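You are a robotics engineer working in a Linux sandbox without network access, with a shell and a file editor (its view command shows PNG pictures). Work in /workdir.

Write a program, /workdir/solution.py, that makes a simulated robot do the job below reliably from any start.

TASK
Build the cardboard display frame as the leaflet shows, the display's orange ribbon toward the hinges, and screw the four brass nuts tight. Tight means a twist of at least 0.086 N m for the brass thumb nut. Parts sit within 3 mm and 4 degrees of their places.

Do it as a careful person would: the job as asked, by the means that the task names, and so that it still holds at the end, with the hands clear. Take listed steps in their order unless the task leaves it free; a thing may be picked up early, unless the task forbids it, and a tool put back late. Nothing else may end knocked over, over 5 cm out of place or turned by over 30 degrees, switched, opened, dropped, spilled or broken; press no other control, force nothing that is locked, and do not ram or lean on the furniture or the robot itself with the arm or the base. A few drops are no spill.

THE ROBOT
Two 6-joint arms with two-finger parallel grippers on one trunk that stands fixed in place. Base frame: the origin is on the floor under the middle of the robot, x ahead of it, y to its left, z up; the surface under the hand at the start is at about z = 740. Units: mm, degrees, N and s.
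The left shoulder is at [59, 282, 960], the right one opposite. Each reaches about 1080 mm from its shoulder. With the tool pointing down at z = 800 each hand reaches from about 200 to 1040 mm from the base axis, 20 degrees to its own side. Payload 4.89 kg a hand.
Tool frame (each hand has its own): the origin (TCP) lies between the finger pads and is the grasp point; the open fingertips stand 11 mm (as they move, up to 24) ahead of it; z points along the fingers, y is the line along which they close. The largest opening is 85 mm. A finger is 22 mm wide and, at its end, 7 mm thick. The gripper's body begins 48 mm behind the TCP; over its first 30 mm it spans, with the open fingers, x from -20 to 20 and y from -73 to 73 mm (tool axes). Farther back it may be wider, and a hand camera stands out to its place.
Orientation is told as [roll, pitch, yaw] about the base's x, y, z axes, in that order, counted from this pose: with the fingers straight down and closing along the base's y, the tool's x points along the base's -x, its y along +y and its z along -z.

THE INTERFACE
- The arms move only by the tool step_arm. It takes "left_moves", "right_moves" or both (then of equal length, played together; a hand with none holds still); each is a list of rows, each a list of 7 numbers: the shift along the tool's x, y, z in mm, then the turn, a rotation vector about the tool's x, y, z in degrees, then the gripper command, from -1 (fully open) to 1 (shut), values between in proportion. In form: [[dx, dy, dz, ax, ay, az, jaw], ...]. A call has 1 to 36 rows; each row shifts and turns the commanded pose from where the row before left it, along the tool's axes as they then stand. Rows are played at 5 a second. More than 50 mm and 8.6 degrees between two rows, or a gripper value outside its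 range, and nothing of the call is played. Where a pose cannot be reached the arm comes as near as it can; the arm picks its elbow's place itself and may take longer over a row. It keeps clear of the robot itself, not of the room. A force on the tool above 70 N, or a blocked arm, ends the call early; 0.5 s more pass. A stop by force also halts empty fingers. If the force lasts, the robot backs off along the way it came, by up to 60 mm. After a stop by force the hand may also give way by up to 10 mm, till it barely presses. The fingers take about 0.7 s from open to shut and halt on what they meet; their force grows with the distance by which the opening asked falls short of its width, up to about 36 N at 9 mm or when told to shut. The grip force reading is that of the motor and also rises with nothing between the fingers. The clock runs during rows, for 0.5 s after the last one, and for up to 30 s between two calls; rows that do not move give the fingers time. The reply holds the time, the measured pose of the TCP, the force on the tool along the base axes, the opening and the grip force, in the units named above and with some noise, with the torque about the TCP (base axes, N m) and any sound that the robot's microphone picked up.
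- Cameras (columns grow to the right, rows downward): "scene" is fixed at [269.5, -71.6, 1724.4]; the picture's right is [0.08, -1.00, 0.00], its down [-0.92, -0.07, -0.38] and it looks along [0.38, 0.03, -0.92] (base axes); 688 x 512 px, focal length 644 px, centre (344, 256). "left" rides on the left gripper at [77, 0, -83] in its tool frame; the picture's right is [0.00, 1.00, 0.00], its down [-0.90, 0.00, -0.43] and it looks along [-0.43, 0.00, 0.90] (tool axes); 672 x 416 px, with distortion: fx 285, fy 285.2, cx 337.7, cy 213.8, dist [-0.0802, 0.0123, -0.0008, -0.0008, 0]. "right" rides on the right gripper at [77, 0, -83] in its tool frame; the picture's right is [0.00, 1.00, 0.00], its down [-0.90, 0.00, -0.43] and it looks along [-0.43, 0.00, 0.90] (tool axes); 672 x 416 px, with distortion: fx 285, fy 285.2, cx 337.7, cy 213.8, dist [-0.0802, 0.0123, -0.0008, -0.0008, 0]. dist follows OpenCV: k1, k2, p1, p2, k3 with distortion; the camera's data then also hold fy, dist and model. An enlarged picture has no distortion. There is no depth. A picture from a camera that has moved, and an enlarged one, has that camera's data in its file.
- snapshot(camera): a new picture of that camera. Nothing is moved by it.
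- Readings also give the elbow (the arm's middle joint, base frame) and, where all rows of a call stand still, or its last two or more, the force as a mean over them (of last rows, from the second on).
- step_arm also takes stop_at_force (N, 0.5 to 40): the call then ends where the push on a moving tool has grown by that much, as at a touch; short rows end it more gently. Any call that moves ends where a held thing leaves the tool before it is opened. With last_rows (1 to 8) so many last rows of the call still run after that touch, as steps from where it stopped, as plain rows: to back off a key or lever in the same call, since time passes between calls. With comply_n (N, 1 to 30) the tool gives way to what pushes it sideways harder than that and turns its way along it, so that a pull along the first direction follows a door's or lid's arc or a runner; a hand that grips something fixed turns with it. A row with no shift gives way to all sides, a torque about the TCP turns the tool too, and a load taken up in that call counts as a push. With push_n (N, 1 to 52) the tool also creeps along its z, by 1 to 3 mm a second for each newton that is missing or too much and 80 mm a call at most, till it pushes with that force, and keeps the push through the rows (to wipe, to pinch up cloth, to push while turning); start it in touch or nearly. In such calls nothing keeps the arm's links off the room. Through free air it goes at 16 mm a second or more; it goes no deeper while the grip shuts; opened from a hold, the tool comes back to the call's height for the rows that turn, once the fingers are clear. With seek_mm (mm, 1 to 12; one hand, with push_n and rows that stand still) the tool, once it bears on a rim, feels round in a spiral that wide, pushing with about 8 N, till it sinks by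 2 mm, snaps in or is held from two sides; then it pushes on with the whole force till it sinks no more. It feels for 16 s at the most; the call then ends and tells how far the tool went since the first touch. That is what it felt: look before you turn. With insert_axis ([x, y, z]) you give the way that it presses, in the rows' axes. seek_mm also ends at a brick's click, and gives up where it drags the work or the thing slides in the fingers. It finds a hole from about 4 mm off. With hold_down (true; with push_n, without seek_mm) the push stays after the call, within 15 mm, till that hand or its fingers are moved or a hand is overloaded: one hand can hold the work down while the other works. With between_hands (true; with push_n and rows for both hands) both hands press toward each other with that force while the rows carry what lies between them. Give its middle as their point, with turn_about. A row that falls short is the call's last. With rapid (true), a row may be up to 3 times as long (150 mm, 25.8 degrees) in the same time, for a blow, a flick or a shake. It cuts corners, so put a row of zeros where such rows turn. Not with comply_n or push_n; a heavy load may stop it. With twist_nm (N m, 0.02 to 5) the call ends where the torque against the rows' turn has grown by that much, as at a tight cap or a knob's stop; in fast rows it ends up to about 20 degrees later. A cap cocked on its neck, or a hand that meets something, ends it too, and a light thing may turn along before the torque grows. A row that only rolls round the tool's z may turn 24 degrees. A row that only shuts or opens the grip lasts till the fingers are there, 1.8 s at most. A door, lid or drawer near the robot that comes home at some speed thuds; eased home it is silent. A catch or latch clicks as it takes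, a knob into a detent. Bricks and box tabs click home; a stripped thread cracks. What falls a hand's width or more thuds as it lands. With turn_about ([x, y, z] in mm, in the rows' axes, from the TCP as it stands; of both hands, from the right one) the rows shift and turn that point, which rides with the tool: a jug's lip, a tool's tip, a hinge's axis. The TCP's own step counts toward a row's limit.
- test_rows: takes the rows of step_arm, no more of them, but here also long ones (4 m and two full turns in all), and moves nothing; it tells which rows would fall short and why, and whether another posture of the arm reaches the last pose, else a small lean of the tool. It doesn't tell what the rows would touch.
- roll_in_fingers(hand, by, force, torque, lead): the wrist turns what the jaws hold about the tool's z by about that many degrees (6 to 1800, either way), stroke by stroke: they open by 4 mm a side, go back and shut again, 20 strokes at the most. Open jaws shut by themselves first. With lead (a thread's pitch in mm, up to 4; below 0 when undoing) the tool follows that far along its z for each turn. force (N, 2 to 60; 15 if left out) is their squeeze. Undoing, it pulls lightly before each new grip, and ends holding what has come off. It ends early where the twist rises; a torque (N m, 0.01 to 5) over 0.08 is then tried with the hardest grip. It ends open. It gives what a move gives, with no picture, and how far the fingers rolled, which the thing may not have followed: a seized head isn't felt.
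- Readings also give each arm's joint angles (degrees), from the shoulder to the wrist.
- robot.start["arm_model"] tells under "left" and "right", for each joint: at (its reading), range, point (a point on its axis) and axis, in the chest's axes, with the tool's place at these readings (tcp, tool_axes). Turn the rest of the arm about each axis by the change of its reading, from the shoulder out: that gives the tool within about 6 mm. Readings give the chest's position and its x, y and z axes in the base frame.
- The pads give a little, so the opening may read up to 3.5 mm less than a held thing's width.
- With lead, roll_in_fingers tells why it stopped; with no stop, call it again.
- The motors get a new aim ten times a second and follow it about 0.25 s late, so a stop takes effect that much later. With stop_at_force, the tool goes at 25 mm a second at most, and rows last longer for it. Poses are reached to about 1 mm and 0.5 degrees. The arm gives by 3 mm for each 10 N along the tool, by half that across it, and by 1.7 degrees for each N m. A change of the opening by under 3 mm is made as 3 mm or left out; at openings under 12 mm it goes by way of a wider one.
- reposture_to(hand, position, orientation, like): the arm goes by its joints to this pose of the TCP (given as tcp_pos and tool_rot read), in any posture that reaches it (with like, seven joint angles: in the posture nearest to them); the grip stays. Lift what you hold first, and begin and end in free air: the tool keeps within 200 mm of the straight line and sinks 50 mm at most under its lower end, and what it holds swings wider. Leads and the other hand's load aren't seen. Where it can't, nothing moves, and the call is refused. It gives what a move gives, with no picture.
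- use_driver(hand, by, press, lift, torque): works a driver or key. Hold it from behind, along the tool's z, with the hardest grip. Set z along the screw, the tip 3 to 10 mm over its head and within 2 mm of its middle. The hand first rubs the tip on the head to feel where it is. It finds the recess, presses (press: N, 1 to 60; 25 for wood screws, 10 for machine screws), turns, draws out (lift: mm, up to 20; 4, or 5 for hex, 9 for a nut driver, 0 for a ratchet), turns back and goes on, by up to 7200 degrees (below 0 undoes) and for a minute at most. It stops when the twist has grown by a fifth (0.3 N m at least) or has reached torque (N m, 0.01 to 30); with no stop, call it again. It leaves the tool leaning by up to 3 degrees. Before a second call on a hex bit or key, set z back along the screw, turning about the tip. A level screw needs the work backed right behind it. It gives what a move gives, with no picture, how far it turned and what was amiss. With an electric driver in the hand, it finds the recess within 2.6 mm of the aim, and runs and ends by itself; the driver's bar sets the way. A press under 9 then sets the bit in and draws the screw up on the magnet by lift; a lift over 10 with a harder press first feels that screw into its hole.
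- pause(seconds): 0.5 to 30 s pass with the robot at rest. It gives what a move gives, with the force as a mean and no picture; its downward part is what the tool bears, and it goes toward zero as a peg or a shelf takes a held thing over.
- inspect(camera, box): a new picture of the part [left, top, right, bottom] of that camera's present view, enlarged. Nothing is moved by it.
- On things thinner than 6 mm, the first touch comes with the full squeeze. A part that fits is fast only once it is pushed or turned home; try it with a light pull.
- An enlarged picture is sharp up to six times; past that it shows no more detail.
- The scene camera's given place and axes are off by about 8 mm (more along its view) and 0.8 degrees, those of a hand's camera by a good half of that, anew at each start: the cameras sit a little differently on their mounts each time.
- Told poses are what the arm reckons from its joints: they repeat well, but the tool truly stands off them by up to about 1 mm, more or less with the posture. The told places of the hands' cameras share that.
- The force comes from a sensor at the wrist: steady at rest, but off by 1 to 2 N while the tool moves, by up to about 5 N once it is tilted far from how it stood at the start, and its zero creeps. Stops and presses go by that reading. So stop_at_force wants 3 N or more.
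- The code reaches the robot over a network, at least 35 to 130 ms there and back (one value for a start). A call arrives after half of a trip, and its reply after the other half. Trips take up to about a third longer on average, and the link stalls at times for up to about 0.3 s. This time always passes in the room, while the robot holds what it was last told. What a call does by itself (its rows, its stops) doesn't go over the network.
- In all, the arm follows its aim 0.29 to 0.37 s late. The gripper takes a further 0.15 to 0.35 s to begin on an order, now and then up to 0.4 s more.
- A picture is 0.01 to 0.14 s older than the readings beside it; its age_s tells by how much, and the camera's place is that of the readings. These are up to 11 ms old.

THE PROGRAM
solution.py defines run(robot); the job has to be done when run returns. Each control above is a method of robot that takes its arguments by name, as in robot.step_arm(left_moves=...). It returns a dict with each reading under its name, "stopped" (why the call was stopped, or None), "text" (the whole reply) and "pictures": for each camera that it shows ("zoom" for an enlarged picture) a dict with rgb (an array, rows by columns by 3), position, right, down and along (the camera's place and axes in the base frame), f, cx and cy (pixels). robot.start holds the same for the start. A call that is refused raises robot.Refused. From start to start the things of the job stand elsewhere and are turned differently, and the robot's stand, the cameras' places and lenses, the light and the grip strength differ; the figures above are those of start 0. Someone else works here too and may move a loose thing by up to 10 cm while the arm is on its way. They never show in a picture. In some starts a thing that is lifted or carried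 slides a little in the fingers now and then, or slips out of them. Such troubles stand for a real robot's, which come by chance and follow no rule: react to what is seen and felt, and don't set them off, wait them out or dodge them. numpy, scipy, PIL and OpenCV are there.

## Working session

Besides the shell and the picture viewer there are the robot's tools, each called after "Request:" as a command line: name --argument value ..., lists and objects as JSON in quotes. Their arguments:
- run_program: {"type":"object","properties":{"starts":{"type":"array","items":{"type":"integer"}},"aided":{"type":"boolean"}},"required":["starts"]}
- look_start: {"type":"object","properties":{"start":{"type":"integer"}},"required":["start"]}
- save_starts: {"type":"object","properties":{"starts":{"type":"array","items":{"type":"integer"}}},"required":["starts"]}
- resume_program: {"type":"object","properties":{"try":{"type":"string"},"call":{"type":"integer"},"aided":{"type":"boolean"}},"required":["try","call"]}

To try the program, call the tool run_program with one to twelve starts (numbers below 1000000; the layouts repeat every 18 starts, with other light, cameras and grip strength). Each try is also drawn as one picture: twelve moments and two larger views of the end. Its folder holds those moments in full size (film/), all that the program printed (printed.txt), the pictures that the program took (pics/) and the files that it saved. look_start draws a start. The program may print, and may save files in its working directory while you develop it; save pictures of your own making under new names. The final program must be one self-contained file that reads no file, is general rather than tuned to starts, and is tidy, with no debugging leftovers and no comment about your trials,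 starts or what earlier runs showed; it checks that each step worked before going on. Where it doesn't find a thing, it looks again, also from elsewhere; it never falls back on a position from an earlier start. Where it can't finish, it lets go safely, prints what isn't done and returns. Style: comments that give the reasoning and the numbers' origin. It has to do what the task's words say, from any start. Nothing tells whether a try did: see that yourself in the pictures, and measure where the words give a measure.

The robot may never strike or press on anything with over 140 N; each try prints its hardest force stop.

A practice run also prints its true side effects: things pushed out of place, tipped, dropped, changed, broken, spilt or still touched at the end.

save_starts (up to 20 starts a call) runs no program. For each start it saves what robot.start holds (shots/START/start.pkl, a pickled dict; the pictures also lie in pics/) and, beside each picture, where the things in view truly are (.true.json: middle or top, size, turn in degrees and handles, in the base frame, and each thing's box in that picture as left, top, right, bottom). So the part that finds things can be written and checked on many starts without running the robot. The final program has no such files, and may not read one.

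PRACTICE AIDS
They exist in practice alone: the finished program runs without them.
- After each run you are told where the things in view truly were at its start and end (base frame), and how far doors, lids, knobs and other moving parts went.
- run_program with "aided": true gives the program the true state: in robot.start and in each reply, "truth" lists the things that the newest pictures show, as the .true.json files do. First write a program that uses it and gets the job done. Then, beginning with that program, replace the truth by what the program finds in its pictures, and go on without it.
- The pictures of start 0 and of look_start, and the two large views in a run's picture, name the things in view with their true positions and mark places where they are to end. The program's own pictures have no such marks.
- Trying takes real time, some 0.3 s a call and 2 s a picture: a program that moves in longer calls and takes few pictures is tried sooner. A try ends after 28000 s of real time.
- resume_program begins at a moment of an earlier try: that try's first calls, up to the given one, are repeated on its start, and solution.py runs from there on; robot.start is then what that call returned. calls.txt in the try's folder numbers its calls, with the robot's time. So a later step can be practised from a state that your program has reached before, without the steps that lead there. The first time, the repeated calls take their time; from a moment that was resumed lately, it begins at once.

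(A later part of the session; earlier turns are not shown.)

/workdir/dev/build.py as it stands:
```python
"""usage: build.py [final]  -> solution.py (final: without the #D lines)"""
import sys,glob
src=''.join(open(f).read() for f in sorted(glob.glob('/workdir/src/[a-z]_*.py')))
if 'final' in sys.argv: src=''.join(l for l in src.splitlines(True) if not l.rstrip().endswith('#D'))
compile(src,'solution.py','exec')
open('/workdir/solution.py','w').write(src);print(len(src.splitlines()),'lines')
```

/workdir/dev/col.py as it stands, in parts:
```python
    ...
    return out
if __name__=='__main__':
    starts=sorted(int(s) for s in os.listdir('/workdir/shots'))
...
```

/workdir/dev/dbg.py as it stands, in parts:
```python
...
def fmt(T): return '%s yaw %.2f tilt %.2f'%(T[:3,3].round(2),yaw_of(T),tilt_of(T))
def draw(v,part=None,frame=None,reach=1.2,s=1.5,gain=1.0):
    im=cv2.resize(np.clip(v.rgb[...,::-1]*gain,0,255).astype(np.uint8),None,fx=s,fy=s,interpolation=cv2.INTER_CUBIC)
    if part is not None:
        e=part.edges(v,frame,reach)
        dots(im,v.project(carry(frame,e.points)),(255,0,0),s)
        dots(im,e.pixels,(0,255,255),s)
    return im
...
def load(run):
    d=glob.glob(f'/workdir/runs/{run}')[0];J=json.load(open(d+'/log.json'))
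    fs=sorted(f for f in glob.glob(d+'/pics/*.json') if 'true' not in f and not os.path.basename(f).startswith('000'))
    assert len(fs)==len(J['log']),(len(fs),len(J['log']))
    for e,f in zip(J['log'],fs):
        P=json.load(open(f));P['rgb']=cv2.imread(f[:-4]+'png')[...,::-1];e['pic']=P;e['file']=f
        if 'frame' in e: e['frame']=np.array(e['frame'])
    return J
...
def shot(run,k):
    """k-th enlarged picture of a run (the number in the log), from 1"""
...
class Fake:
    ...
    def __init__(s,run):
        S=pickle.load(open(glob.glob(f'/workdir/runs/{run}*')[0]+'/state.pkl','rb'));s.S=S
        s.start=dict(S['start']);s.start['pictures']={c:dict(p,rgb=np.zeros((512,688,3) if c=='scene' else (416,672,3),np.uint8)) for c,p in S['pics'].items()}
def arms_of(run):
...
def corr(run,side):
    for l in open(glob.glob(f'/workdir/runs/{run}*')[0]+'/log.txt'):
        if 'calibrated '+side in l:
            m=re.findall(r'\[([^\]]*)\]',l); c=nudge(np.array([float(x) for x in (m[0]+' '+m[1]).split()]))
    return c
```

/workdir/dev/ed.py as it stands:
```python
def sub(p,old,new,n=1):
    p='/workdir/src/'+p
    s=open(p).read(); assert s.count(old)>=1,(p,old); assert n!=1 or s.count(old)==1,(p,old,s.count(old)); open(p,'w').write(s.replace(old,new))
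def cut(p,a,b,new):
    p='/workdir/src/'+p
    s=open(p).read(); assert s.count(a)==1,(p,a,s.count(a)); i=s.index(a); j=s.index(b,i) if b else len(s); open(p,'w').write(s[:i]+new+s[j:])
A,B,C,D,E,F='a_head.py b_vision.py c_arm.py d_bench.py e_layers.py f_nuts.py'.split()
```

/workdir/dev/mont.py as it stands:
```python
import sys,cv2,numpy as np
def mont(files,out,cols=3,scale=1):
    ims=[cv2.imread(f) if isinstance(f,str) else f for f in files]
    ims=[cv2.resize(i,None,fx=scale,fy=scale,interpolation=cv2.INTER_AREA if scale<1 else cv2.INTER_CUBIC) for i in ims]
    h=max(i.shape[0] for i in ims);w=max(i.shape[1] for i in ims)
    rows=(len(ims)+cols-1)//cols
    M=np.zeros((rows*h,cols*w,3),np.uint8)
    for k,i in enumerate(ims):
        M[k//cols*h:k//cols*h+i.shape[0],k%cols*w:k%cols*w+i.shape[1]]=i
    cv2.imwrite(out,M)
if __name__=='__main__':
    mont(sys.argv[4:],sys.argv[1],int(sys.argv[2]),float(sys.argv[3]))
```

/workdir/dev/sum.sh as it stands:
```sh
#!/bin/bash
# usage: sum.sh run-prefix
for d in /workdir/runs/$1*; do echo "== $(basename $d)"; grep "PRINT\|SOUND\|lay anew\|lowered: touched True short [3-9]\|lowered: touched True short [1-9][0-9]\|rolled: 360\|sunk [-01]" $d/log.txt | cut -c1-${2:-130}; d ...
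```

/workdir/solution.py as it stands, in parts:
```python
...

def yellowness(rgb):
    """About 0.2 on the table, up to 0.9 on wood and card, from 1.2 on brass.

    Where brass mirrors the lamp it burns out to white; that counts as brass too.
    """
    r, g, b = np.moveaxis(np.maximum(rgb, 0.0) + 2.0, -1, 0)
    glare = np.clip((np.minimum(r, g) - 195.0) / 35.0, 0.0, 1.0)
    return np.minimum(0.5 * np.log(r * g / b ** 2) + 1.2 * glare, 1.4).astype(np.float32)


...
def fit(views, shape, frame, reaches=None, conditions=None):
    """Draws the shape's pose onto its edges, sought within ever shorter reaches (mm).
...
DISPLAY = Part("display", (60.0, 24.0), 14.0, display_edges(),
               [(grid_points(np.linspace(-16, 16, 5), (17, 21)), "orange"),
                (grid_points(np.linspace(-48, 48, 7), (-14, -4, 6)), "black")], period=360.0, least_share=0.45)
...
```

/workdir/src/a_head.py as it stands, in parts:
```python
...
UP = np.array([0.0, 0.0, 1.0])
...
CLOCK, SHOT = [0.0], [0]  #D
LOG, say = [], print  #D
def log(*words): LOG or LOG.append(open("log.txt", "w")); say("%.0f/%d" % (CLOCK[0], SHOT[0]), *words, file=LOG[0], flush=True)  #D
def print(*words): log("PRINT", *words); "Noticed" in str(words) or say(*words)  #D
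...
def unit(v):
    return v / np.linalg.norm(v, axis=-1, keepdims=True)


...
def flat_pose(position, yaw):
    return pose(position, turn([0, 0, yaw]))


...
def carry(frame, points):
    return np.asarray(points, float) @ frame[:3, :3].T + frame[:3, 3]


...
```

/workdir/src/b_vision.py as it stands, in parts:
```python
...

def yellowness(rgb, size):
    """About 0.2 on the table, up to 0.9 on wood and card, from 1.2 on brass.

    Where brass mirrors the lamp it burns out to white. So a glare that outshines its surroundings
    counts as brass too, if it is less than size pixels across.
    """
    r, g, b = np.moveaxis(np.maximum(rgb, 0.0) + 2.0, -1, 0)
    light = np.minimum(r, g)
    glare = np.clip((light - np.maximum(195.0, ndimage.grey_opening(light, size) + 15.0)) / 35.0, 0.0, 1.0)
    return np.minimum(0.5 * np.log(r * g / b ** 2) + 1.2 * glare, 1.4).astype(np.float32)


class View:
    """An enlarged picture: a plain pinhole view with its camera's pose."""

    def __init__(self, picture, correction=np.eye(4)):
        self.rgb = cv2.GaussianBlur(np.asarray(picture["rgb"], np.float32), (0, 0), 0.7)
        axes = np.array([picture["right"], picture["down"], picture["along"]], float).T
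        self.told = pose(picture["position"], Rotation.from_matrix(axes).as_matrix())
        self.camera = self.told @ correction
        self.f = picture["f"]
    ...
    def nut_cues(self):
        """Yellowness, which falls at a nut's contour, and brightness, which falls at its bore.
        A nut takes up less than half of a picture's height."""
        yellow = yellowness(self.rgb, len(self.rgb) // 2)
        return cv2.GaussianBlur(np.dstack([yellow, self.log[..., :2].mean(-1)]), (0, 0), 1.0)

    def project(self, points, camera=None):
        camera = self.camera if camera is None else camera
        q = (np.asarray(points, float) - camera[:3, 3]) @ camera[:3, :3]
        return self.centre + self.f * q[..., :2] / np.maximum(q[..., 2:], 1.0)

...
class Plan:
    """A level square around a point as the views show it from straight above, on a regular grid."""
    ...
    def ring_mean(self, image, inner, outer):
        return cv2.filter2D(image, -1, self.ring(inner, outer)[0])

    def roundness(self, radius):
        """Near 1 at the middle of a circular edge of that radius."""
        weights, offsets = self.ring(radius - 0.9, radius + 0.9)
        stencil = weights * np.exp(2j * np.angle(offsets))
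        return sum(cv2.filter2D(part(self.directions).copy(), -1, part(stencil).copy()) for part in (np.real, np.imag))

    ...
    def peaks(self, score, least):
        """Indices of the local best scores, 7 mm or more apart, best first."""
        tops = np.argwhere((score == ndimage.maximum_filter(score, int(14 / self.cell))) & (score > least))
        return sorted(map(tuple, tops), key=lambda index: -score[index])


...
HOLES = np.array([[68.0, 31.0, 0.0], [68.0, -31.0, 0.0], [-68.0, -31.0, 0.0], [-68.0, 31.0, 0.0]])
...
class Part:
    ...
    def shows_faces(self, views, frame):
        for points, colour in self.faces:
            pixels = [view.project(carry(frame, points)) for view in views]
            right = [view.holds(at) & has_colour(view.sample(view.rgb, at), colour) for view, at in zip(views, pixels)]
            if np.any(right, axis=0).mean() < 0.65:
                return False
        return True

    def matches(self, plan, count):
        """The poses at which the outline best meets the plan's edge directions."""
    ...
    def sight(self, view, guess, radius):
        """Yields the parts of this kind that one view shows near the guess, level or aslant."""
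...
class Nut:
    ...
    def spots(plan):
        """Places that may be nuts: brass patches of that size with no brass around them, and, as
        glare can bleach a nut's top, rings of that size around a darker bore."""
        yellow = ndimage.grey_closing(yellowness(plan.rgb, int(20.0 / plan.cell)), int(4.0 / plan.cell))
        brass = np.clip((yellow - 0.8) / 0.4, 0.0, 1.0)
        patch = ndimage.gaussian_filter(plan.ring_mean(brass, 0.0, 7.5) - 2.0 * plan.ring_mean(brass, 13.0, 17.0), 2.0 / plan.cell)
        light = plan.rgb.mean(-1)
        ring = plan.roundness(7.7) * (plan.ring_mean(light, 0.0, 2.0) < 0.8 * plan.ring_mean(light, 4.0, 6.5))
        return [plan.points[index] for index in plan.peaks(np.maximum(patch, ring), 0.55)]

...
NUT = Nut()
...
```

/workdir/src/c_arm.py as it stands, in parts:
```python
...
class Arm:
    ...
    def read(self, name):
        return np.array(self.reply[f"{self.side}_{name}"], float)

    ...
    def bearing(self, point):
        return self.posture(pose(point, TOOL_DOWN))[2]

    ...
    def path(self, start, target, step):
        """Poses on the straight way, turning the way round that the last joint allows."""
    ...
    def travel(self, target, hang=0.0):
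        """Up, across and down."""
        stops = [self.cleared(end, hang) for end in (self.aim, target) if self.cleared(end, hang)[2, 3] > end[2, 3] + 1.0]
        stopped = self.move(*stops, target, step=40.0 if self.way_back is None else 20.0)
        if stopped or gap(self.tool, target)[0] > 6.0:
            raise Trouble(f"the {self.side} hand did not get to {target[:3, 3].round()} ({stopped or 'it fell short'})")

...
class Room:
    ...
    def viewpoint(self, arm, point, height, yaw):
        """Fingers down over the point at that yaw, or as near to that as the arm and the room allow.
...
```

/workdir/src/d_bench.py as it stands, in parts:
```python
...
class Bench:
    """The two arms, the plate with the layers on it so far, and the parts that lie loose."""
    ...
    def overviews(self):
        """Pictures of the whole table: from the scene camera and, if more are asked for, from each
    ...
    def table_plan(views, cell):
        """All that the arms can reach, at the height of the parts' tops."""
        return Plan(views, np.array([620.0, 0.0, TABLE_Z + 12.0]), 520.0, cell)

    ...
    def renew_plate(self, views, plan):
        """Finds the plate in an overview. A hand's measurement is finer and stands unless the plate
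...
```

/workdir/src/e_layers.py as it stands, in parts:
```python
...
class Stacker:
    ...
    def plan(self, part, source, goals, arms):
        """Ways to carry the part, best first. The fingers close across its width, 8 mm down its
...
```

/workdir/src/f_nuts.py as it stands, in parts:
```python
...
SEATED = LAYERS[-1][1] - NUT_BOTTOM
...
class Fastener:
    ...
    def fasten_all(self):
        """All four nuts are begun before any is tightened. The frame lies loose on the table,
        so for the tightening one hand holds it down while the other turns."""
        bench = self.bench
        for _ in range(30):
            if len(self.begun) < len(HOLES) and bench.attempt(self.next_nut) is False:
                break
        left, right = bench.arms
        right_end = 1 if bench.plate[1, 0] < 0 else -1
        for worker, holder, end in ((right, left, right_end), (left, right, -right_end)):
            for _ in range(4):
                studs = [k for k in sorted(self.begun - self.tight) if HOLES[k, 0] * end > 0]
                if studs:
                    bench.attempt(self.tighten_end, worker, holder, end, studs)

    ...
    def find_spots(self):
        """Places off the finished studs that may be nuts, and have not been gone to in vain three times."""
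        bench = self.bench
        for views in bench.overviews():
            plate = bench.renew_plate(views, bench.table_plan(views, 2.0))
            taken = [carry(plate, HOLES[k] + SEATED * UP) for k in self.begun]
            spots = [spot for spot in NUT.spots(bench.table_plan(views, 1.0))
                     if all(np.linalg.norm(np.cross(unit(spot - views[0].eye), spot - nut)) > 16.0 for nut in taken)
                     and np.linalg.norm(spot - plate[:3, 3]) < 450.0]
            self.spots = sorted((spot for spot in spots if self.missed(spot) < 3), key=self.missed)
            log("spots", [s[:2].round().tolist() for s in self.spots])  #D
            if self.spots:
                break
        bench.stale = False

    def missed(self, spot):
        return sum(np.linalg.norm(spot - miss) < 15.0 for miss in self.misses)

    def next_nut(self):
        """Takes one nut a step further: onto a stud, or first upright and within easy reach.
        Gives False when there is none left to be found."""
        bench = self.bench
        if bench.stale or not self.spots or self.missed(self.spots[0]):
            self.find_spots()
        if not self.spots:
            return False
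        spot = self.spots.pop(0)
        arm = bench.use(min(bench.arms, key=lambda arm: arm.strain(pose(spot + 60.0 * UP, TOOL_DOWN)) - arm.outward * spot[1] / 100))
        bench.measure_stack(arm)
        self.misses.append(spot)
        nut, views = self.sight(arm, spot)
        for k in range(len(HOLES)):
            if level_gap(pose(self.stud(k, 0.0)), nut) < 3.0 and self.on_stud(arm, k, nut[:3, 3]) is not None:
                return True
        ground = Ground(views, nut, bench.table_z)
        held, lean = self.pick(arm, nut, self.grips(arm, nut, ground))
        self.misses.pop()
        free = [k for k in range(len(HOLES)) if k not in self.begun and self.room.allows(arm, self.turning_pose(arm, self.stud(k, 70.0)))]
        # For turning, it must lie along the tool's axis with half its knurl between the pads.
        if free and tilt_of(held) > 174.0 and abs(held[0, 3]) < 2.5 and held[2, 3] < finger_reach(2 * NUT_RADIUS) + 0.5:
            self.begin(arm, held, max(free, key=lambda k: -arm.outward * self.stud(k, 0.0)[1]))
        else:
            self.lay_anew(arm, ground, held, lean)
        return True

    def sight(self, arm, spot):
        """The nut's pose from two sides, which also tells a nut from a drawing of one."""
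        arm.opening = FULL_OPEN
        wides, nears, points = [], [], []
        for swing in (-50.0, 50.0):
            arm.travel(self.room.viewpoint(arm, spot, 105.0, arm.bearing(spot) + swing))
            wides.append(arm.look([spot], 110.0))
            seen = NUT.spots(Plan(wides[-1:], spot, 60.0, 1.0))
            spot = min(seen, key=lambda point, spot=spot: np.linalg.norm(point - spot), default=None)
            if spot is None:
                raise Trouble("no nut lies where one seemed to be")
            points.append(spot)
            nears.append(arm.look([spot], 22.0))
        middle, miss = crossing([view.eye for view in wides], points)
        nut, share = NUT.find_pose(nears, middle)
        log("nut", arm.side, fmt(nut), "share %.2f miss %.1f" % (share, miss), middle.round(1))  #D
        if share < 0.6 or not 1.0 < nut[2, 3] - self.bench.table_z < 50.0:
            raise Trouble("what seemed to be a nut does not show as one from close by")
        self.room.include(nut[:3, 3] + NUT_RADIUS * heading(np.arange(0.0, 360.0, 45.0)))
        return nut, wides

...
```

```bash
cd /workdir; cat > /tmp/a.py <<'E'
exec(open('/workdir/dev/dbg.py').read())
def plain(rgb):
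    r, g, b = np.moveaxis(np.maximum(rgb, 0.0) + 2.0, -1, 0)
    return np.minimum(0.5 * np.log(r * g / b ** 2),1.4)
def score(plan,lo,hi):
    yellow = ndimage.grey_closing(plain(plan.rgb), 5)
    brass = np.clip((yellow - lo) / (hi-lo), 0.0, 1.0).astype(np.float32)
    patch = ndimage.gaussian_filter(plan.ring_mean(brass, 0.0, 7.5) - 2.0 * plan.ring_mean(brass, 13.0, 17.0), 2.0 / plan.cell)
    light = plan.rgb.mean(-1)
    ring = plan.roundness(7.7) * (plan.ring_mean(light, 0.0, 2.0) < 0.8 * plan.ring_mean(light, 4.0, 6.5))
    rim=plan.ring_mean(yellow.astype(np.float32),4,9)-plan.ring_mean(yellow.astype(np.float32),13,17)
    return ['%d,%d:%.2f/%.2f/%.2f'%(*plan.points[i][:2],patch[i],ring[i],rim[i]) for i in plan.peaks(np.maximum(patch, ring), 0.45) if plan.points[i][0]<1000][:7]
for run,n in (('026_start3',1),('026_start0',0),('026_start5',0),('026_start8',0),('026_start11',0),('025_start2',1),('025_start15',0)):
    l=[l for l in open(glob.glob(f'/workdir/runs/{run}')[0]+'/log.txt') if ' spots ' in l][n]
    k=int(l.split()[0].split('/')[1])
    for gain in (1,1.4):
        ps=[shot(run,j) for j in range(k-8,k+1)]
        views=[View(dict(p,rgb=np.minimum(p['rgb']*gain,255))) for p in ps]
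        print(run,gain,*score(Bench.table_plan(views,1.0),0.8,1.2))
E
python /tmp/a.py
```

```text
026_start3 1 659,41:0.05/0.88/0.12 703,86:0.63/0.86/0.67 759,-57:0.11/0.83/0.30 634,-108:0.54/0.00/0.62
026_start3 1.4 659,41:0.04/0.85/-0.00 703,86:0.38/0.79/0.57 759,-57:0.09/0.68/0.17 634,-107:0.48/0.00/0.64
026_start0 1 674,-93:0.73/0.88/0.81 544,366:0.82/0.83/0.88 742,135:0.80/0.81/0.91 531,-94:0.02/0.81/0.22 912,334:0.50/0.61/0.60
026_start0 1.4 674,-93:0.51/0.85/0.72 544,366:0.82/0.84/0.88 742,135:0.80/0.81/0.91 531,-94:0.02/0.73/0.15 912,334:0.50/0.62/0.69
026_start5 1 363,74:0.66/0.90/0.78 656,-209:0.01/0.85/0.37 907,-46:0.74/0.85/0.88 627,-115:0.74/0.00/0.81 907,276:0.45/0.58/0.61
026_start5 1.4 363,74:0.55/0.89/0.73 907,-46:0.74/0.85/0.89 627,-115:0.75/0.00/0.83 656,-209:0.01/0.74/0.26 907,276:0.46/0.59/0.67
026_start8 1 687,-179:0.22/0.85/0.65 605,-87:0.05/0.84/0.40 613,-217:0.03/0.83/0.34 502,-113:0.01/0.79/0.15 977,141:0.29/0.59/0.60
026_start8 1.4 687,-179:0.09/0.77/0.54 605,-87:0.04/0.75/0.30 501,-113:0.01/0.65/0.14 612,-217:0.03/0.65/0.26 977,141:0.26/0.59/0.61
026_start11 1 643,328:0.78/0.89/0.86 838,134:0.79/0.87/0.89 575,-19:0.04/0.84/-0.02 676,-117:0.08/0.82/0.35 286,20:0.00/0.80/0.04 913,316:0.64/0.00/0.73
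026_start11 1.4 643,328:0.78/0.90/0.87 838,134:0.79/0.88/0.89 575,-19:0.04/0.81/-0.06 286,20:0.00/0.80/0.04 676,-117:0.07/0.67/0.23 913,316:0.66/0.00/0.79
025_start2 1 436,-156:0.11/0.89/0.61 633,-225:-0.00/0.78/-0.01 648,-290:0.00/0.75/0.09 274,-238:0.00/0.73/-0.05 632,-326:0.00/0.71/0.07 891,132:0.33/0.50/0.56 220,8:0.00/0.45/-0.00
025_start2 1.4 436,-156:0.01/0.87/0.50 274,-238:0.00/0.73/-0.05 632,-226:0.00/0.69/0.03 632,-326:0.00/0.61/0.07 648,-290:0.00/0.59/0.09 891,132:0.35/0.51/0.61 220,8:0.00/0.46/-0.00
025_start15 1 628,-106:0.18/0.89/0.60 642,-83:0.41/0.88/0.68 558,-79:0.02/0.87/0.28 748,-201:0.10/0.85/0.42 992,290:0.44/0.59/0.59
025_start15 1.4 642,-83:0.24/0.83/0.58 628,-106:0.09/0.83/0.47 558,-79:0.02/0.80/0.19 748,-201:0.08/0.74/0.29 992,290:0.45/0.59/0.66
```

```bash
cd /workdir; cat > /tmp/e.py <<'E'
exec(open('/workdir/dev/ed.py').read())
cut(B,'def yellowness(rgb, size):','class View:','''def yellowness(rgb):
    """About 0.2 on the table, up to 0.9 on wood and card, from 1.2 on brass."""
    r, g, b = np.moveaxis(np.maximum(rgb, 0.0) + 2.0, -1, 0)
    return np.minimum(0.5 * np.log(r * g / b ** 2), 1.4)


''')
cut(B,'''        """Yellowness, which falls at a nut's contour''','    def project(','''        """Yellowness, which falls at a nut's contour, and brightness, which falls at its bore.
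        Where brass mirrors the lamp it burns out to white, so what outshines the table counts as yellow."""
        light = self.rgb[..., :2].min(-1)
        glare = np.clip((light - max(195.0, np.percentile(light, 80) + 15.0)) / 35.0, 0.0, 1.0)
        yellow = np.minimum(yellowness(self.rgb) + 1.2 * glare, 1.4)
        return cv2.GaussianBlur(np.dstack([yellow, self.log[..., :2].mean(-1)]).astype(np.float32), (0, 0), 1.0)

''')
cut(B,'''        """Places that may be nuts: brass''','        patch = ndimage','''        """Places that may be nuts: brass patches of that size with no brass around them, their
        highlights filled in, and, as glare can bleach a whole top, rings around a darker bore."""
        yellow = ndimage.grey_closing(yellowness(plan.rgb), int(5.0 / plan.cell))
        brass = np.clip((yellow - 0.8) / 0.4, 0.0, 1.0)
''')
sub(B,'np.maximum(patch, ring), 0.55)','np.maximum(patch, ring), 0.45)')
sub(F,'for _ in range(30):','for _ in range(40):')
cut(F,'''        """Places off the finished studs''','    def missed(','''        """Places off the finished studs that may be nuts. Each failure at a place counts against
        it, and twice if no nut showed there; the search goes on till a likely place is found."""
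        bench, self.spots = self.bench, []
        for views in bench.overviews():
            plate = bench.renew_plate(views, bench.table_plan(views, 2.0))
            taken = [carry(plate, HOLES[k] + SEATED * UP) for k in self.begun]
            self.spots += [spot for spot in NUT.spots(bench.table_plan(views, 1.0))
                           if all(np.linalg.norm(np.cross(unit(spot - views[0].eye), spot - nut)) > 16.0 for nut in taken)
                           and np.linalg.norm(spot - plate[:3, 3]) < 450.0 and self.missed(spot) < 4]
            self.spots.sort(key=self.missed)
            log("spots", [s[:2].round().tolist() for s in self.spots])  #D
            if self.spots and self.missed(self.spots[0]) < 2:
                break
        bench.stale = False

''')
sub(F,'''        self.misses.append(spot)
        nut, views = self.sight(arm, spot)
''','''        swing = 17.0 * self.missed(spot)
        self.misses += [spot, spot]
        nut, views = self.sight(arm, spot, swing)
        self.misses.pop()
''')
sub(F,'''    def sight(self, arm, spot):
        """The nut's pose from two sides, which also tells a nut from a drawing of one."""''','''    def sight(self, arm, spot, swing):
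        """The nut's pose from two sides, which also tells a nut from a drawing of one.
        swing turns both viewpoints round it, for a new look after a failure."""''')
sub(F,'''        for swing in (-50.0, 50.0):
            arm.travel(self.room.viewpoint(arm, spot, 105.0, arm.bearing(spot) + swing))''','''        for side in (-50.0, 50.0):
            arm.travel(self.room.viewpoint(arm, spot, 105.0, arm.bearing(spot) + swing + side))''')
E
python /tmp/e.py; python dev/build.py; python dev/names.py
python - <<'E'
import pickle,numpy as np
rows=pickle.load(open('/tmp/col.pkl','rb'))
R=sorted([r for r in rows if r[2]=='oak' and r[4]<5],key=lambda r:r[3][0])
print([(r[0],r[0]%18,r[1],int(r[3][0])) for r in R[:10]])
print([(r[0],r[0]%18,r[1],int(r[3][0])) for r in R[-10:]])
E
```

```text
1745 lines
unused local points shows_faces 393
unused local colour shows_faces 393
unused local out contour 547
unused local hull edges 559
unused local tile tile_boxes 896
unused local lying set_aside 1192
unused local plate find_spots 1427
unused local taken find_spots 1427
unused local start wind 1632
unused globals {'run'}
max line 138
[(106, 16, 'left', 118), (116, 8, 'left', 118), (6, 6, 'right', 124), (130, 4, 'right', 127), (102, 12, 'right', 130), (111, 3, 'left', 130), (106, 16, 'right', 132), (115, 7, 'left', 133), (130, 4, 'left', 133), (6, 6, 'left', 135)]
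[(8, 8, 'scene', 205), (103, 13, 'scene', 205), (148, 4, 'scene', 209), (14, 14, 'scene', 210), (101, 11, 'right', 210), (107, 17, 'scene', 210), (124, 16, 'scene', 217), (134, 8, 'right', 223), (134, 8, 'scene', 252), (14, 14, 'right', 255)]
```

Request:
run_program --starts '[1,14,106,117,133,130]'

```text
start 1: the program ran to its end; ended at 397 s after 304 calls; force stops 0; side effects: none; picture: runs/030_start1/film.png
truly, at the start (base frame, mm): oak back plate middle [665.0, 36.0, 756.0], turned -28.0 degrees; brown spacer sheet middle [453.0, 85.0, 754.0], turned -44.0 degrees; brown spacer sheet middle [781.0, -123.0, 754.0], turned -39.0 degrees; white frame sheet middle [713.0, -210.0, 754.0], turned -40.0 degrees; white frame sheet middle [530.0, 163.0, 754.0], turned -44.0 degrees; green bezel sheet middle [608.0, 240.0, 754.0], turned -45.0 degrees; display panel middle [855.0, 46.0, 747.0], turned 139.0 degrees; brass thumb nut middle [735.0, 103.0, 746.0], turned 146.0 degrees; brass thumb nut middle [578.0, -82.0, 746.0], turned 42.0 degrees; brass thumb nut middle [521.0, -76.0, 746.0], turned -151.0 degrees; brass thumb nut middle [726.0, 165.0, 746.0], turned -103.0 degrees; frame leaflet middle [885.0, 243.0, 873.0], turned -42.0 degrees; sheet rest middle [747.0, -166.0, 746.0], turned -38.0 degrees; sheet rest middle [530.0, 163.0, 746.0], turned -45.0 degrees; peg strip middle [587.0, -42.0, 747.0], turned -45.0 degrees; mailer left inner wall middle [874.0, -273.0, 741.0], turned to 0.0 degrees (shut 90.0, open 0.0)
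truly, at the end (base frame, mm): oak back plate middle [665.0, 36.0, 756.0], turned -28.0 degrees; brown spacer sheet middle [662.0, 29.0, 749.0], turned -28.0 degrees; brown spacer sheet middle [662.0, 30.0, 752.0], turned -28.0 degrees; white frame sheet middle [713.0, -210.0, 754.0], turned -40.0 degrees; white frame sheet middle [530.0, 163.0, 754.0], turned -44.0 degrees; green bezel sheet middle [608.0, 240.0, 754.0], turned -44.0 degrees; display panel middle [855.0, 46.0, 747.0], turned 139.0 degrees; brass thumb nut middle [735.0, 103.0, 746.0], turned 146.0 degrees; brass thumb nut middle [578.0, -82.0, 746.0], turned 42.0 degrees; brass thumb nut middle [521.0, -76.0, 746.0], turned -151.0 degrees; brass thumb nut middle [726.0, 165.0, 746.0], turned -103.0 degrees; door lever middle [679.0, 695.0, 1021.0], turned to -0.0 degrees (shut 0.0, open 40.0); sheet rest middle [530.0, 163.0, 746.0], turned -45.0 degrees
truly, parts that move: mailer left inner wall turns from 90 (shut) to 0 (open) degrees: 0 at the start, 0 to 0 on the way, 0 at the end; door lever turns from 0 (shut) to 40 (open) degrees: -0 at the start, -0 to -0 on the way, -0 at the end; mailer left wall top turns from 90 (shut) to 0 (open) degrees: 0 at the start, 0 to 0 on the way, 0 at the end; mailer left outer wall turns from 90 (shut) to 0 (open) degrees: -0 at the start, -0 to -0 on the way, -0 at the end
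Not done: lay the display, lay the white frame, lay the white frame, lay the green bezel, screw 4 of the nuts tight.

start 14: the program ran to its end; ended at 991 s after 652 calls; force stops 0; side effects: none; picture: runs/030_start14/film.png
truly, at the start (base frame, mm): oak back plate middle [655.0, -30.0, 756.0], turned -51.0 degrees; brown spacer sheet middle [435.0, 7.0, 754.0], turned -44.0 degrees; brown spacer sheet middle [821.0, -137.0, 754.0], turned -49.0 degrees; white frame sheet middle [739.0, -210.0, 754.0], turned -50.0 degrees; white frame sheet middle [513.0, 84.0, 754.0], turned -44.0 degrees; green bezel sheet middle [592.0, 161.0, 754.0], turned -45.0 degrees; display panel middle [737.0, 56.0, 747.0], turned 114.0 degrees; brass thumb nut middle [616.0, -148.0, 754.0], turned -151.0 degrees; brass thumb nut middle [843.0, -58.0, 746.0], turned -10.0 degrees; brass thumb nut middle [527.0, -182.0, 746.0], turned -36.0 degrees; brass thumb nut middle [614.0, -220.0, 746.0], turned -128.0 degrees; sheet rest middle [513.0, 84.0, 746.0], turned -45.0 degrees; mailer left inner wall middle [874.0, -344.0, 741.0], turned to 0.0 degrees (shut 90.0, open 0.0); sheet rest middle [780.0, -173.0, 746.0], turned -48.0 degrees; mailer left front ear middle [869.0, -461.0, 741.0], turned to -0.0 degrees (shut 90.0, open 0.0); mailer left wall top middle [898.0, -368.0, 741.0], turned to 0.0 degrees (shut 90.0, open 0.0)
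truly, at the end (base frame, mm): oak back plate middle [659.0, -33.0, 756.0], turned -54.0 degrees; brown spacer sheet middle [654.0, -38.0, 752.0], turned -54.0 degrees; brown spacer sheet middle [653.0, -38.0, 749.0], turned -54.0 degrees; white frame sheet middle [654.0, -38.0, 759.0], turned -54.0 degrees; white frame sheet middle [653.0, -38.0, 756.0], turned -54.0 degrees; green bezel sheet middle [654.0, -38.0, 763.0], turned -54.0 degrees; display panel middle [653.0, -38.0, 754.0], turned -53.0 degrees; brass thumb nut middle [588.0, -1.0, 771.0], turned 66.0 degrees; brass thumb nut middle [638.0, 35.0, 771.0], turned 54.0 degrees; brass thumb nut middle [718.0, -74.0, 771.0], turned 64.0 degrees; brass thumb nut middle [668.0, -111.0, 771.0], turned -33.0 degrees; door middle [475.0, 829.0, 999.0], turned to 0.0 degrees (shut 0.0, open 100.0)
truly, parts that move: mailer left inner wall turns from 90 (shut) to 0 (open) degrees: 0 at the start, 0 to 0 on the way, 0 at the end; mailer left front ear turns from 90 (shut) to 0 (open) degrees: -0 at the start, -0 to -0 on the way, -0 at the end; mailer left wall top turns from 90 (shut) to 0 (open) degrees: 0 at the start, 0 to 0 on the way, 0 at the end; door turns from 0 (shut) to 100 (open) degrees: 0 at the start, 0 to 0 on the way, 0 at the end
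The frame is built and its four nuts are tight.

start 106: the program ran to its end; ended at 1391 s after 1063 calls; force stops 0; side effects: none; picture: runs/030_start106/film.png
truly, at the start (base frame, mm): oak back plate middle [629.0, 11.0, 756.0], turned -46.0 degrees; brown spacer sheet middle [429.0, 59.0, 754.0], turned -45.0 degrees; brown spacer sheet middle [755.0, -136.0, 754.0], turned -51.0 degrees; white frame sheet middle [670.0, -206.0, 754.0], turned -52.0 degrees; white frame sheet middle [509.0, 135.0, 754.0], turned -45.0 degrees; green bezel sheet middle [588.0, 211.0, 754.0], turned -46.0 degrees; display panel middle [764.0, 66.0, 747.0], turned -38.0 degrees; brass thumb nut middle [413.0, -28.0, 746.0], turned -114.0 degrees; brass thumb nut middle [489.0, -89.0, 746.0], turned -112.0 degrees; brass thumb nut middle [835.0, -58.0, 746.0], turned 152.0 degrees; brass thumb nut middle [519.0, 1.0, 746.0], turned -152.0 degrees; frame leaflet middle [804.0, 238.0, 873.0], turned -45.0 degrees; sheet rest middle [509.0, 135.0, 746.0], turned -46.0 degrees; peg strip middle [552.0, -78.0, 747.0], turned -45.0 degrees; sheet rest middle [712.0, -171.0, 746.0], turned -50.0 degrees
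truly, at the end (base frame, mm): oak back plate middle [631.0, 8.0, 756.0], turned -51.0 degrees; brown spacer sheet middle [626.0, 3.0, 749.0], turned -51.0 degrees; brown spacer sheet middle [626.0, 3.0, 752.0], turned -51.0 degrees; white frame sheet middle [625.0, 3.0, 759.0], turned -51.0 degrees; white frame sheet middle [625.0, 3.0, 756.0], turned -51.0 degrees; green bezel sheet middle [625.0, 3.0, 763.0], turned -51.0 degrees; display panel middle [626.0, 4.0, 754.0], turned -51.0 degrees; brass thumb nut middle [558.0, 36.0, 771.0], turned -5.0 degrees; brass thumb nut middle [606.0, 76.0, 771.0], turned -3.0 degrees; brass thumb nut middle [692.0, -30.0, 771.0], turned -133.0 degrees; brass thumb nut middle [644.0, -69.0, 771.0], turned -90.0 degrees; door middle [440.0, 864.0, 999.0], turned to 0.0 degrees (shut 0.0, open 100.0); sheet rest middle [509.0, 135.0, 746.0], turned -46.0 degrees
truly, parts that move: door turns from 0 (shut) to 100 (open) degrees: 0 at the start, 0 to 0 on the way, 0 at the end; mailer left inner wall turns from 90 (shut) to 0 (open) degrees: 0 at the start, 0 to 0 on the way, 0 at the end; mailer left wall top turns from 90 (shut) to 0 (open) degrees: 0 at the start, 0 to 0 on the way, 0 at the end; mailer left lid wing turns from 90 (shut) to 0 (open) degrees: 0 at the start, 0 to 0 on the way, 0 at the end
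The frame is built and its four nuts are tight.

start 117: the program ran to its end; ended at 1035 s after 674 calls; force stops 0; side effects: none; picture: runs/030_start117/film.png
truly, at the start (base frame, mm): oak back plate middle [693.0, 137.0, 756.0], turned -36.0 degrees; brown spacer sheet middle [457.0, 163.0, 754.0], turned -44.0 degrees; brown spacer sheet middle [854.0, 38.0, 754.0], turned -44.0 degrees; white frame sheet middle [780.0, -43.0, 754.0], turned -45.0 degrees; white frame sheet middle [535.0, 241.0, 754.0], turned -44.0 degrees; green bezel sheet middle [692.0, 305.0, 753.0], turned -42.0 degrees; display panel middle [773.0, 224.0, 747.0], turned -39.0 degrees; brass thumb nut middle [663.0, -36.0, 746.0], turned 137.0 degrees; brass thumb nut middle [695.0, -81.0, 746.0], turned 115.0 degrees; brass thumb nut middle [613.0, -28.0, 746.0], turned -48.0 degrees; brass thumb nut middle [545.0, 30.0, 746.0], turned 164.0 degrees; sheet rest middle [535.0, 241.0, 746.0], turned -45.0 degrees; peg strip middle [622.0, 64.0, 747.0], turned -45.0 degrees; sheet rest middle [817.0, -3.0, 746.0], turned -43.0 degrees; mailer left inner wall middle [909.0, -167.0, 741.0], turned to 0.0 degrees (shut 90.0, open 0.0)
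truly, at the end (base frame, mm): oak back plate middle [694.0, 139.0, 756.0], turned -41.0 degrees; brown spacer sheet middle [689.0, 134.0, 749.0], turned -41.0 degrees; brown spacer sheet middle [688.0, 134.0, 752.0], turned -41.0 degrees; white frame sheet middle [689.0, 134.0, 759.0], turned -41.0 degrees; white frame sheet middle [688.0, 134.0, 756.0], turned -41.0 degrees; green bezel sheet middle [689.0, 134.0, 763.0], turned -41.0 degrees; display panel middle [688.0, 134.0, 754.0], turned -41.0 degrees; brass thumb nut middle [760.0, 112.0, 771.0], turned -135.0 degrees; brass thumb nut middle [658.0, 202.0, 771.0], turned -121.0 degrees; brass thumb nut middle [617.0, 155.0, 771.0], turned 82.0 degrees; brass thumb nut middle [720.0, 65.0, 771.0], turned -118.0 degrees; sheet rest middle [537.0, 242.0, 746.0], turned -45.0 degrees
truly, parts that move: mailer left inner wall turns from 90 (shut) to 0 (open) degrees: 0 at the start, 0 to 0 on the way, 0 at the end; mailer left wall top turns from 90 (shut) to 0 (open) degrees: 0 at the start, 0 to 0 on the way, 0 at the end
The frame is built and its four nuts are tight.

start 133: the program ran to its end; ended at 1002 s after 684 calls; force stops 0; side effects: none; picture: runs/030_start133/film.png
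truly, at the start (base frame, mm): oak back plate middle [730.0, 33.0, 756.0], turned -37.0 degrees; brown spacer sheet middle [516.0, 92.0, 754.0], turned -44.0 degrees; brown spacer sheet middle [930.0, -32.0, 754.0], turned -48.0 degrees; white frame sheet middle [849.0, -106.0, 754.0], turned -49.0 degrees; white frame sheet middle [595.0, 169.0, 754.0], turned -44.0 degrees; green bezel sheet middle [673.0, 246.0, 754.0], turned -45.0 degrees; display panel middle [811.0, 139.0, 747.0], turned -37.0 degrees; brass thumb nut middle [654.0, -118.0, 746.0], turned -140.0 degrees; brass thumb nut middle [711.0, -154.0, 746.0], turned -45.0 degrees; brass thumb nut middle [547.0, -44.0, 746.0], turned -76.0 degrees; brass thumb nut middle [581.0, -72.0, 746.0], turned 152.0 degrees; sheet rest middle [595.0, 169.0, 746.0], turned -45.0 degrees; peg strip middle [658.0, -42.0, 747.0], turned -45.0 degrees; frame leaflet middle [910.0, 258.0, 873.0], turned -44.0 degrees
truly, at the end (base frame, mm): oak back plate middle [732.0, 33.0, 756.0], turned -40.0 degrees; brown spacer sheet middle [727.0, 27.0, 752.0], turned -40.0 degrees; brown spacer sheet middle [727.0, 27.0, 749.0], turned -40.0 degrees; white frame sheet middle [727.0, 27.0, 759.0], turned -40.0 degrees; white frame sheet middle [727.0, 26.0, 756.0], turned -39.0 degrees; green bezel sheet middle [727.0, 26.0, 763.0], turned -40.0 degrees; display panel middle [727.0, 27.0, 754.0], turned -40.0 degrees; brass thumb nut middle [759.0, -41.0, 771.0], turned -20.0 degrees; brass thumb nut middle [654.0, 46.0, 771.0], turned 23.0 degrees; brass thumb nut middle [694.0, 94.0, 771.0], turned 30.0 degrees; brass thumb nut middle [799.0, 7.0, 771.0], turned -88.0 degrees; sheet rest middle [595.0, 169.0, 746.0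], turned -45.0 degrees
truly, parts that move: mailer left inner wall turns from 90 (shut) to 0 (open) degrees: 0 at the start, 0 to 0 on the way, 0 at the end; mailer left wall top turns from 90 (shut) to 0 (open) degrees: 0 at the start, 0 to 0 on the way, 0 at the end
The frame is built and its four nuts are tight.

start 130: the program ran to its end; ended at 1016 s after 706 calls; force stops 0; side effects: none; picture: runs/030_start130/film.png
truly, at the start (base frame, mm): oak back plate middle [628.0, -64.0, 756.0], turned -44.0 degrees; brown spacer sheet middle [426.0, -8.0, 754.0], turned -47.0 degrees; brown spacer sheet middle [837.0, -128.0, 754.0], turned -41.0 degrees; white frame sheet middle [766.0, -211.0, 754.0], turned -42.0 degrees; white frame sheet middle [509.0, 65.0, 754.0], turned -47.0 degrees; green bezel sheet middle [591.0, 138.0, 754.0], turned -48.0 degrees; display panel middle [725.0, 6.0, 747.0], turned -54.0 degrees; brass thumb nut middle [479.0, -165.0, 746.0], turned -100.0 degrees; brass thumb nut middle [394.0, -105.0, 746.0], turned -57.0 degrees; brass thumb nut middle [712.0, -272.0, 746.0], turned -60.0 degrees; brass thumb nut middle [624.0, -311.0, 746.0], turned -87.0 degrees; sheet rest middle [509.0, 65.0, 746.0], turned -48.0 degrees; frame leaflet middle [826.0, 136.0, 873.0], turned -46.0 degrees; peg strip middle [552.0, -148.0, 747.0], turned -45.0 degrees
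truly, at the end (base frame, mm): oak back plate middle [630.0, -66.0, 756.0], turned -45.0 degrees; brown spacer sheet middle [625.0, -72.0, 752.0], turned -45.0 degrees; brown spacer sheet middle [625.0, -72.0, 749.0], turned -45.0 degrees; white frame sheet middle [625.0, -72.0, 759.0], turned -46.0 degrees; white frame sheet middle [625.0, -72.0, 756.0], turned -45.0 degrees; green bezel sheet middle [625.0, -72.0, 763.0], turned -45.0 degrees; display panel middle [625.0, -72.0, 754.0], turned -45.0 degrees; brass thumb nut middle [555.0, -46.0, 771.0], turned 4.0 degrees; brass thumb nut middle [599.0, -2.0, 771.0], turned 28.0 degrees; brass thumb nut middle [695.0, -98.0, 771.0], turned 35.0 degrees; brass thumb nut middle [651.0, -142.0, 771.0], turned 25.0 degrees; door middle [440.0, 793.0, 999.0], turned to 0.0 degrees (shut 0.0, open 100.0); peg strip middle [552.0, -148.0, 747.0], turned -45.0 degrees
truly, parts that move: door turns from 0 (shut) to 100 (open) degrees: 0 at the start, 0 to 0 on the way, 0 at the end; mailer left inner wall turns from 90 (shut) to 0 (open) degrees: 0 at the start, 0 to 0 on the way, 0 at the end; mailer left wall top turns from 90 (shut) to 0 (open) degrees: 0 at the start, 0 to 0 on the way, 0 at the end; mailer left front ear turns from 90 (shut) to 0 (open) degrees: -0 at the start, -0 to -0 on the way, -0 at the end
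The display lies amiss on the stack.
The frame is built and its four nuts are tight.
```

```bash
cd /workdir; bash dev/sum.sh 030 150; sed -n '/display/,$p' runs/030_start1/log.txt | tail -n +24 | cut -c1-200 | head -24
```

```text
== 030_start1
177/59 PRINT Noticed: the display is no longer where it was seen.
211/73 PRINT Noticed: the display is no longer where it was seen.
244/87 PRINT Noticed: the display is no longer where it was seen.
277/101 PRINT Noticed: the display is no longer where it was seen.
312/115 PRINT Noticed: the display is no longer where it was seen.
345/129 PRINT Noticed: the display is no longer where it was seen.
379/143 PRINT Noticed: the display is no longer where it was seen.
397/144 PRINT Not done: lay the display, lay the white frame, lay the white frame, lay the green bezel, screw 4 of the nuts tight.
== 030_start106
88/26 PRINT Noticed: the stack does not show where and as it should.
112/37 PRINT Noticed: the stack does not show where and as it should.
262/93    lowered: touched True short 5.3 entered 21.2 [[0.11, -0.14], [0.21, -0.14], [0.11, -0.4], [0.21, -0.4]]
337/122 PRINT Noticed: the right hand did not get to [636.  -7. 817.] (stopped in row 9 (right hand): the held thing left the tool; the commanded pose
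388/151 PRINT Noticed: the fingers closed to 72.5 mm, not on the white frame.
443/180 PRINT Noticed: the fingers closed to 72.9 mm, not on the white frame.
500/210 PRINT Noticed: the white frame is not in the hand as it was.
560/239 PRINT Noticed: the fingers closed to 74.3 mm, not on the white frame.
615/269 PRINT Noticed: the white frame is not in the hand as it was.
1390/418 PRINT The frame is built and its four nuts are tight.
== 030_start117
228/70    lowered: touched True short 6.7 entered 19.8 [[0.3, 0.24], [0.27, 0.24], [0.3, 0.3], [0.27, 0.3]]
1035/218 PRINT The frame is built and its four nuts are tight.
== 030_start130
212/79 PRINT The display lies amiss on the stack.
1016/231 PRINT The frame is built and its four nuts are tight.
== 030_start133
193/65    lowered: touched True short 5.7 entered 20.8 [[-0.3, 0.92], [-0.03, 0.92], [-0.3, 0.25], [-0.04, 0.25]]
204/75 PRINT Noticed: the stack does not show where and as it should.
1002/229 PRINT The frame is built and its four nuts are tight.
== 030_start14
991/210 PRINT The frame is built and its four nuts are tight.
156/50    lowered: touched False short 1.2 entered 16.5 [[-0.47, 0.44], [-0.11, 0.44], [-0.47, -0.27], [-0.11, -0.27]]
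162/55    joint [661.71  29.05 747.06] yaw -27.91 tilt 0.01 share 0.76
162/55 plate right [661.48  29.1  747.05] yaw -27.89 tilt 0.00 share 0.76
162/55 check brown spacer [[0.33, 0.25, -0.54], [0.29, 0.25, -0.61], [0.33, 0.33, -0.08], [0.29, 0.33, -0.15]] True
171/58    joint [661.05  29.14 747.23] yaw -27.85 tilt 0.01 share 0.75
171/58 plate left [660.88  29.17 747.23] yaw -27.85 tilt 0.01 share 0.75
177/59 PRINT Noticed: the display is no longer where it was seen.
177/59 TROUBLE in bring
191/60 check: absent display
196/69 overview plate [656.3   30.28 758.68] yaw -28.18 tilt 0.08
196/69 survey {'brown spacer': [], 'display': [array([847.,  52.])], 'white frame': [array([ 702., -204.]), array([518., 174.])], 'green bezel': [array([600., 247.])]}
204/72    joint [661.07  29.11 747.27] yaw -27.84 tilt 0.01 share 0.75
204/72 plate left [660.93  29.13 747.27] yaw -27.84 tilt 0.01 share 0.75
211/73 PRINT Noticed: the display is no longer where it was seen.
211/73 TROUBLE in bring
224/74 check: absent display
229/83 overview plate [656.66  29.81 759.17] yaw -28.18 tilt 0.06
229/83 survey {'brown spacer': [], 'display': [array([847.,  52.])], 'white frame': [array([ 702., -204.]), array([518., 174.])], 'green bezel': [array([600., 247.])]}
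238/86    joint [661.09  28.97 747.15] yaw -27.86 tilt 0.01 share 0.74
238/86 plate left [660.93  29.01 747.14] yaw -27.87 tilt 0.01 share 0.74
244/87 PRINT Noticed: the display is no longer where it was seen.
244/87 TROUBLE in bring
258/88 check: absent display
262/97 overview plate [656.51  29.99 758.99] yaw -28.18 tilt 0.08
```

View /workdir/runs/030_start106/film.png

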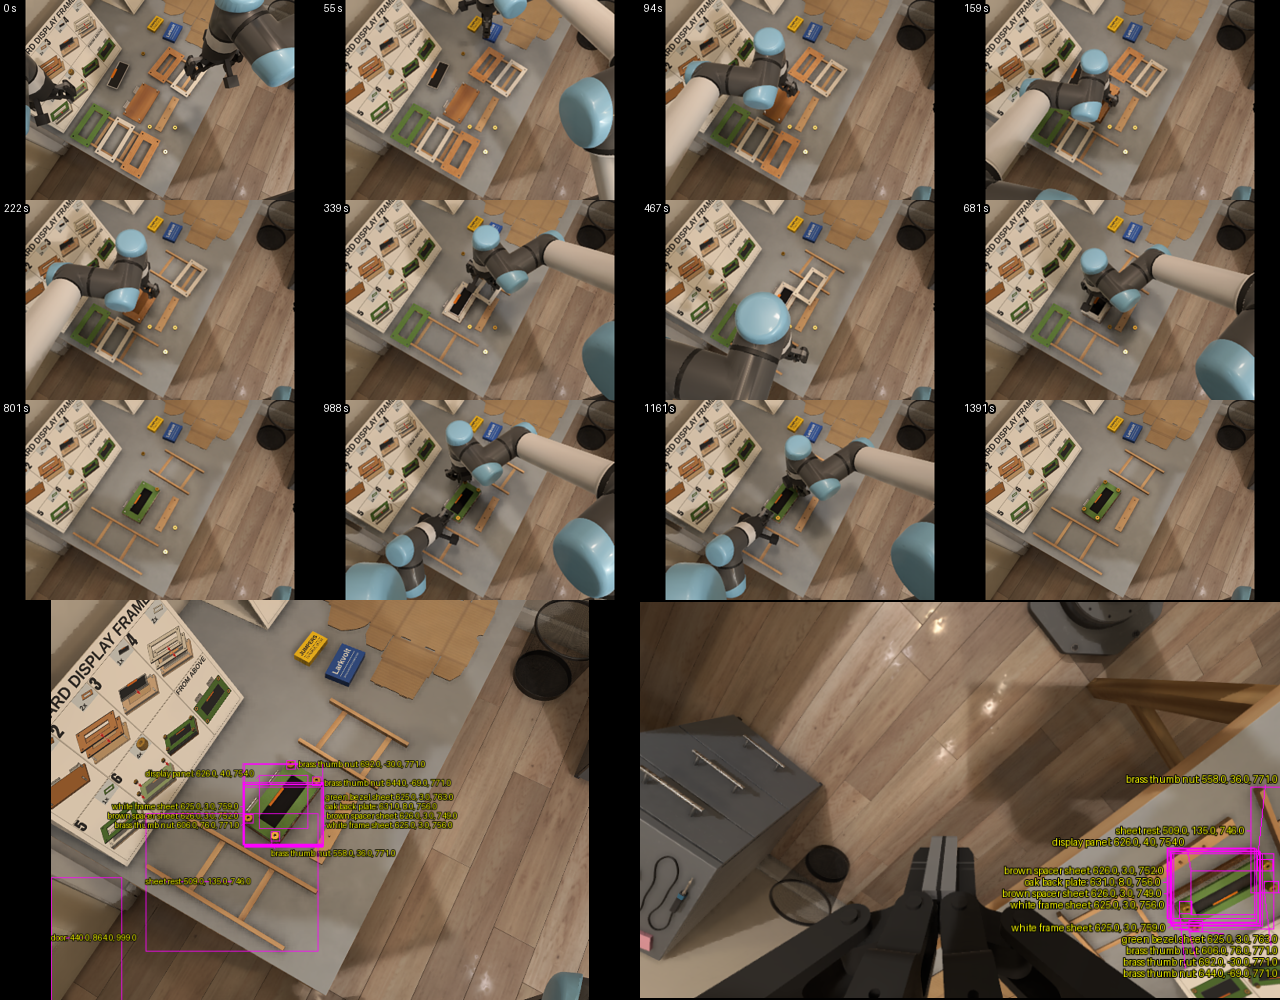

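```bash
cd /workdir; cat > dev/replay.py <<'E'
"""usage: replay.py run [gain] : re-runs the present sources on a recorded try; log goes to /tmp/replay/log.txt"""
exec(open('/workdir/dev/dbg.py').read())
class Diverged(BaseException): pass
class Replay:
    replaying=True
    class Refused(Exception): pass
    def __init__(s,run,gain=1.0,stop=None):
        s.dir=glob.glob(f'/workdir/runs/{run}')[0];s.rec=[];s.gain=gain;s.stop=stop
        with open(s.dir+'/replies.pkl','rb') as f:
            try:
                while 1: s.rec.append(pickle.load(f))
            except EOFError: pass
        s.files=sorted(glob.glob(s.dir+'/pics/*_zoom.png'),key=lambda f:int(os.path.basename(f).split('_')[0]))
        s.start=s.rec[0][2]
        for c,p in s.start['pictures'].items(): p['rgb']=cv2.imread(f'{s.dir}/pics/000_{c}.png')[...,::-1]
        s.i=1;s.k=0;s.last=s.start
    def __getattr__(s,name):
        def call(**a):
            if name=='inspect':
                while s.i<len(s.rec) and s.rec[s.i][0]!='inspect': s.i+=1
                if s.i>=len(s.rec) or s.k==s.stop: raise Diverged('end')
                _,b,r=s.rec[s.i];s.i+=1
                if b['camera']!=a['camera'] or np.abs(np.array(b['box'])-a['box']).max()>40: raise Diverged(f'shot {s.k+1}: {a} vs {b}')
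                rgb=cv2.imread(s.files[s.k])[...,::-1];s.k+=1
                if s.gain!=1: rgb=np.minimum(rgb*s.gain,255).astype(np.uint8)
                return dict(r,pictures={'zoom':dict(r['pictures']['zoom'],rgb=rgb)})
            j=s.i
            while j<len(s.rec) and s.rec[j][0] not in (name,'inspect'): j+=1
            if j<len(s.rec) and s.rec[j][0]==name:
                s.i=j+1;s.last=s.rec[j][2]
                return s.last
            return dict(s.last,stopped=None)
        return call
def replay(name,gain=1.0,stop=None):
    os.makedirs('/tmp/replay',exist_ok=True);os.chdir('/tmp/replay')
    R=Replay(name,gain,stop);SHOT[0]=0;LOG.clear()
    try: run(R)
    except Diverged as e: say('diverged',e,'at shot',R.k,'of',len(R.files))
    os.chdir('/workdir')
if __name__=='__main__':
    t=time.time();replay(sys.argv[1],float(sys.argv[2]) if len(sys.argv)>2 else 1.0);say('took %.0f s'%(time.time()-t))
E
cat > /tmp/a.py <<'E'
exec(open('/workdir/dev/dbg.py').read())
run='030_start1'
c=corr(run,'left')
v=View(shot(run,59),c);print(v.eye)
g=flat_pose([847,52,755],139)
for height in (0.0, 14.0, -12.0):
    plan = Plan([v], g[:3, 3] + height * UP, 130.0, 1.5)
    for m in DISPLAY.matches(plan,3):
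        f,s=fit([v],DISPLAY,m,(8.0,6.0)+DISPLAY.reaches);say(fmt(m),'->',fmt(f),round(s,2),DISPLAY.shows_faces([v],f))
mont([draw(v,DISPLAY,flat_pose([855,46,754],139),1.2,1.5)],'view/a.png',1)
E
python /tmp/a.py
```

```text
[733.72041944 177.51891177 965.80920716]
[810.  139.5 755. ] yaw -36.00 tilt 0.00 -> [810.85 139.42 752.93] yaw -36.73 tilt 0.23 1.0 True
[832.5 169.5 755. ] yaw 144.00 tilt 0.00 -> [828.   169.   766.89] yaw 139.05 tilt 21.18 0.43 True
[751.5  31.5 755. ] yaw 144.00 tilt 0.00 -> [755.78  35.91 755.32] yaw 142.62 tilt 3.45 0.26 False
[802.5 142.5 769. ] yaw -36.00 tilt 0.00 -> [810.86 139.42 752.92] yaw -36.73 tilt 0.23 1.0 True
[825.  130.5 769. ] yaw -36.00 tilt 0.00 -> [825.84 129.19 784.83] yaw -36.91 tilt 8.08 0.34 False
[748.5  42.  769. ] yaw 141.00 tilt 0.00 -> [748.31  49.98 775.26] yaw 142.35 tilt 10.61 0.32 False
[814.5 138.  743. ] yaw -36.00 tilt 0.00 -> [810.85 139.42 752.95] yaw -36.73 tilt 0.21 1.0 True
[838.5 168.  743. ] yaw 144.00 tilt 0.00 -> [834.27 170.64 745.8 ] yaw 140.40 tilt 13.95 0.43 True
[750.   49.5 743. ] yaw -36.00 tilt 0.00 -> [748.58  48.52 743.45] yaw -37.08 tilt 1.21 0.2 False
```

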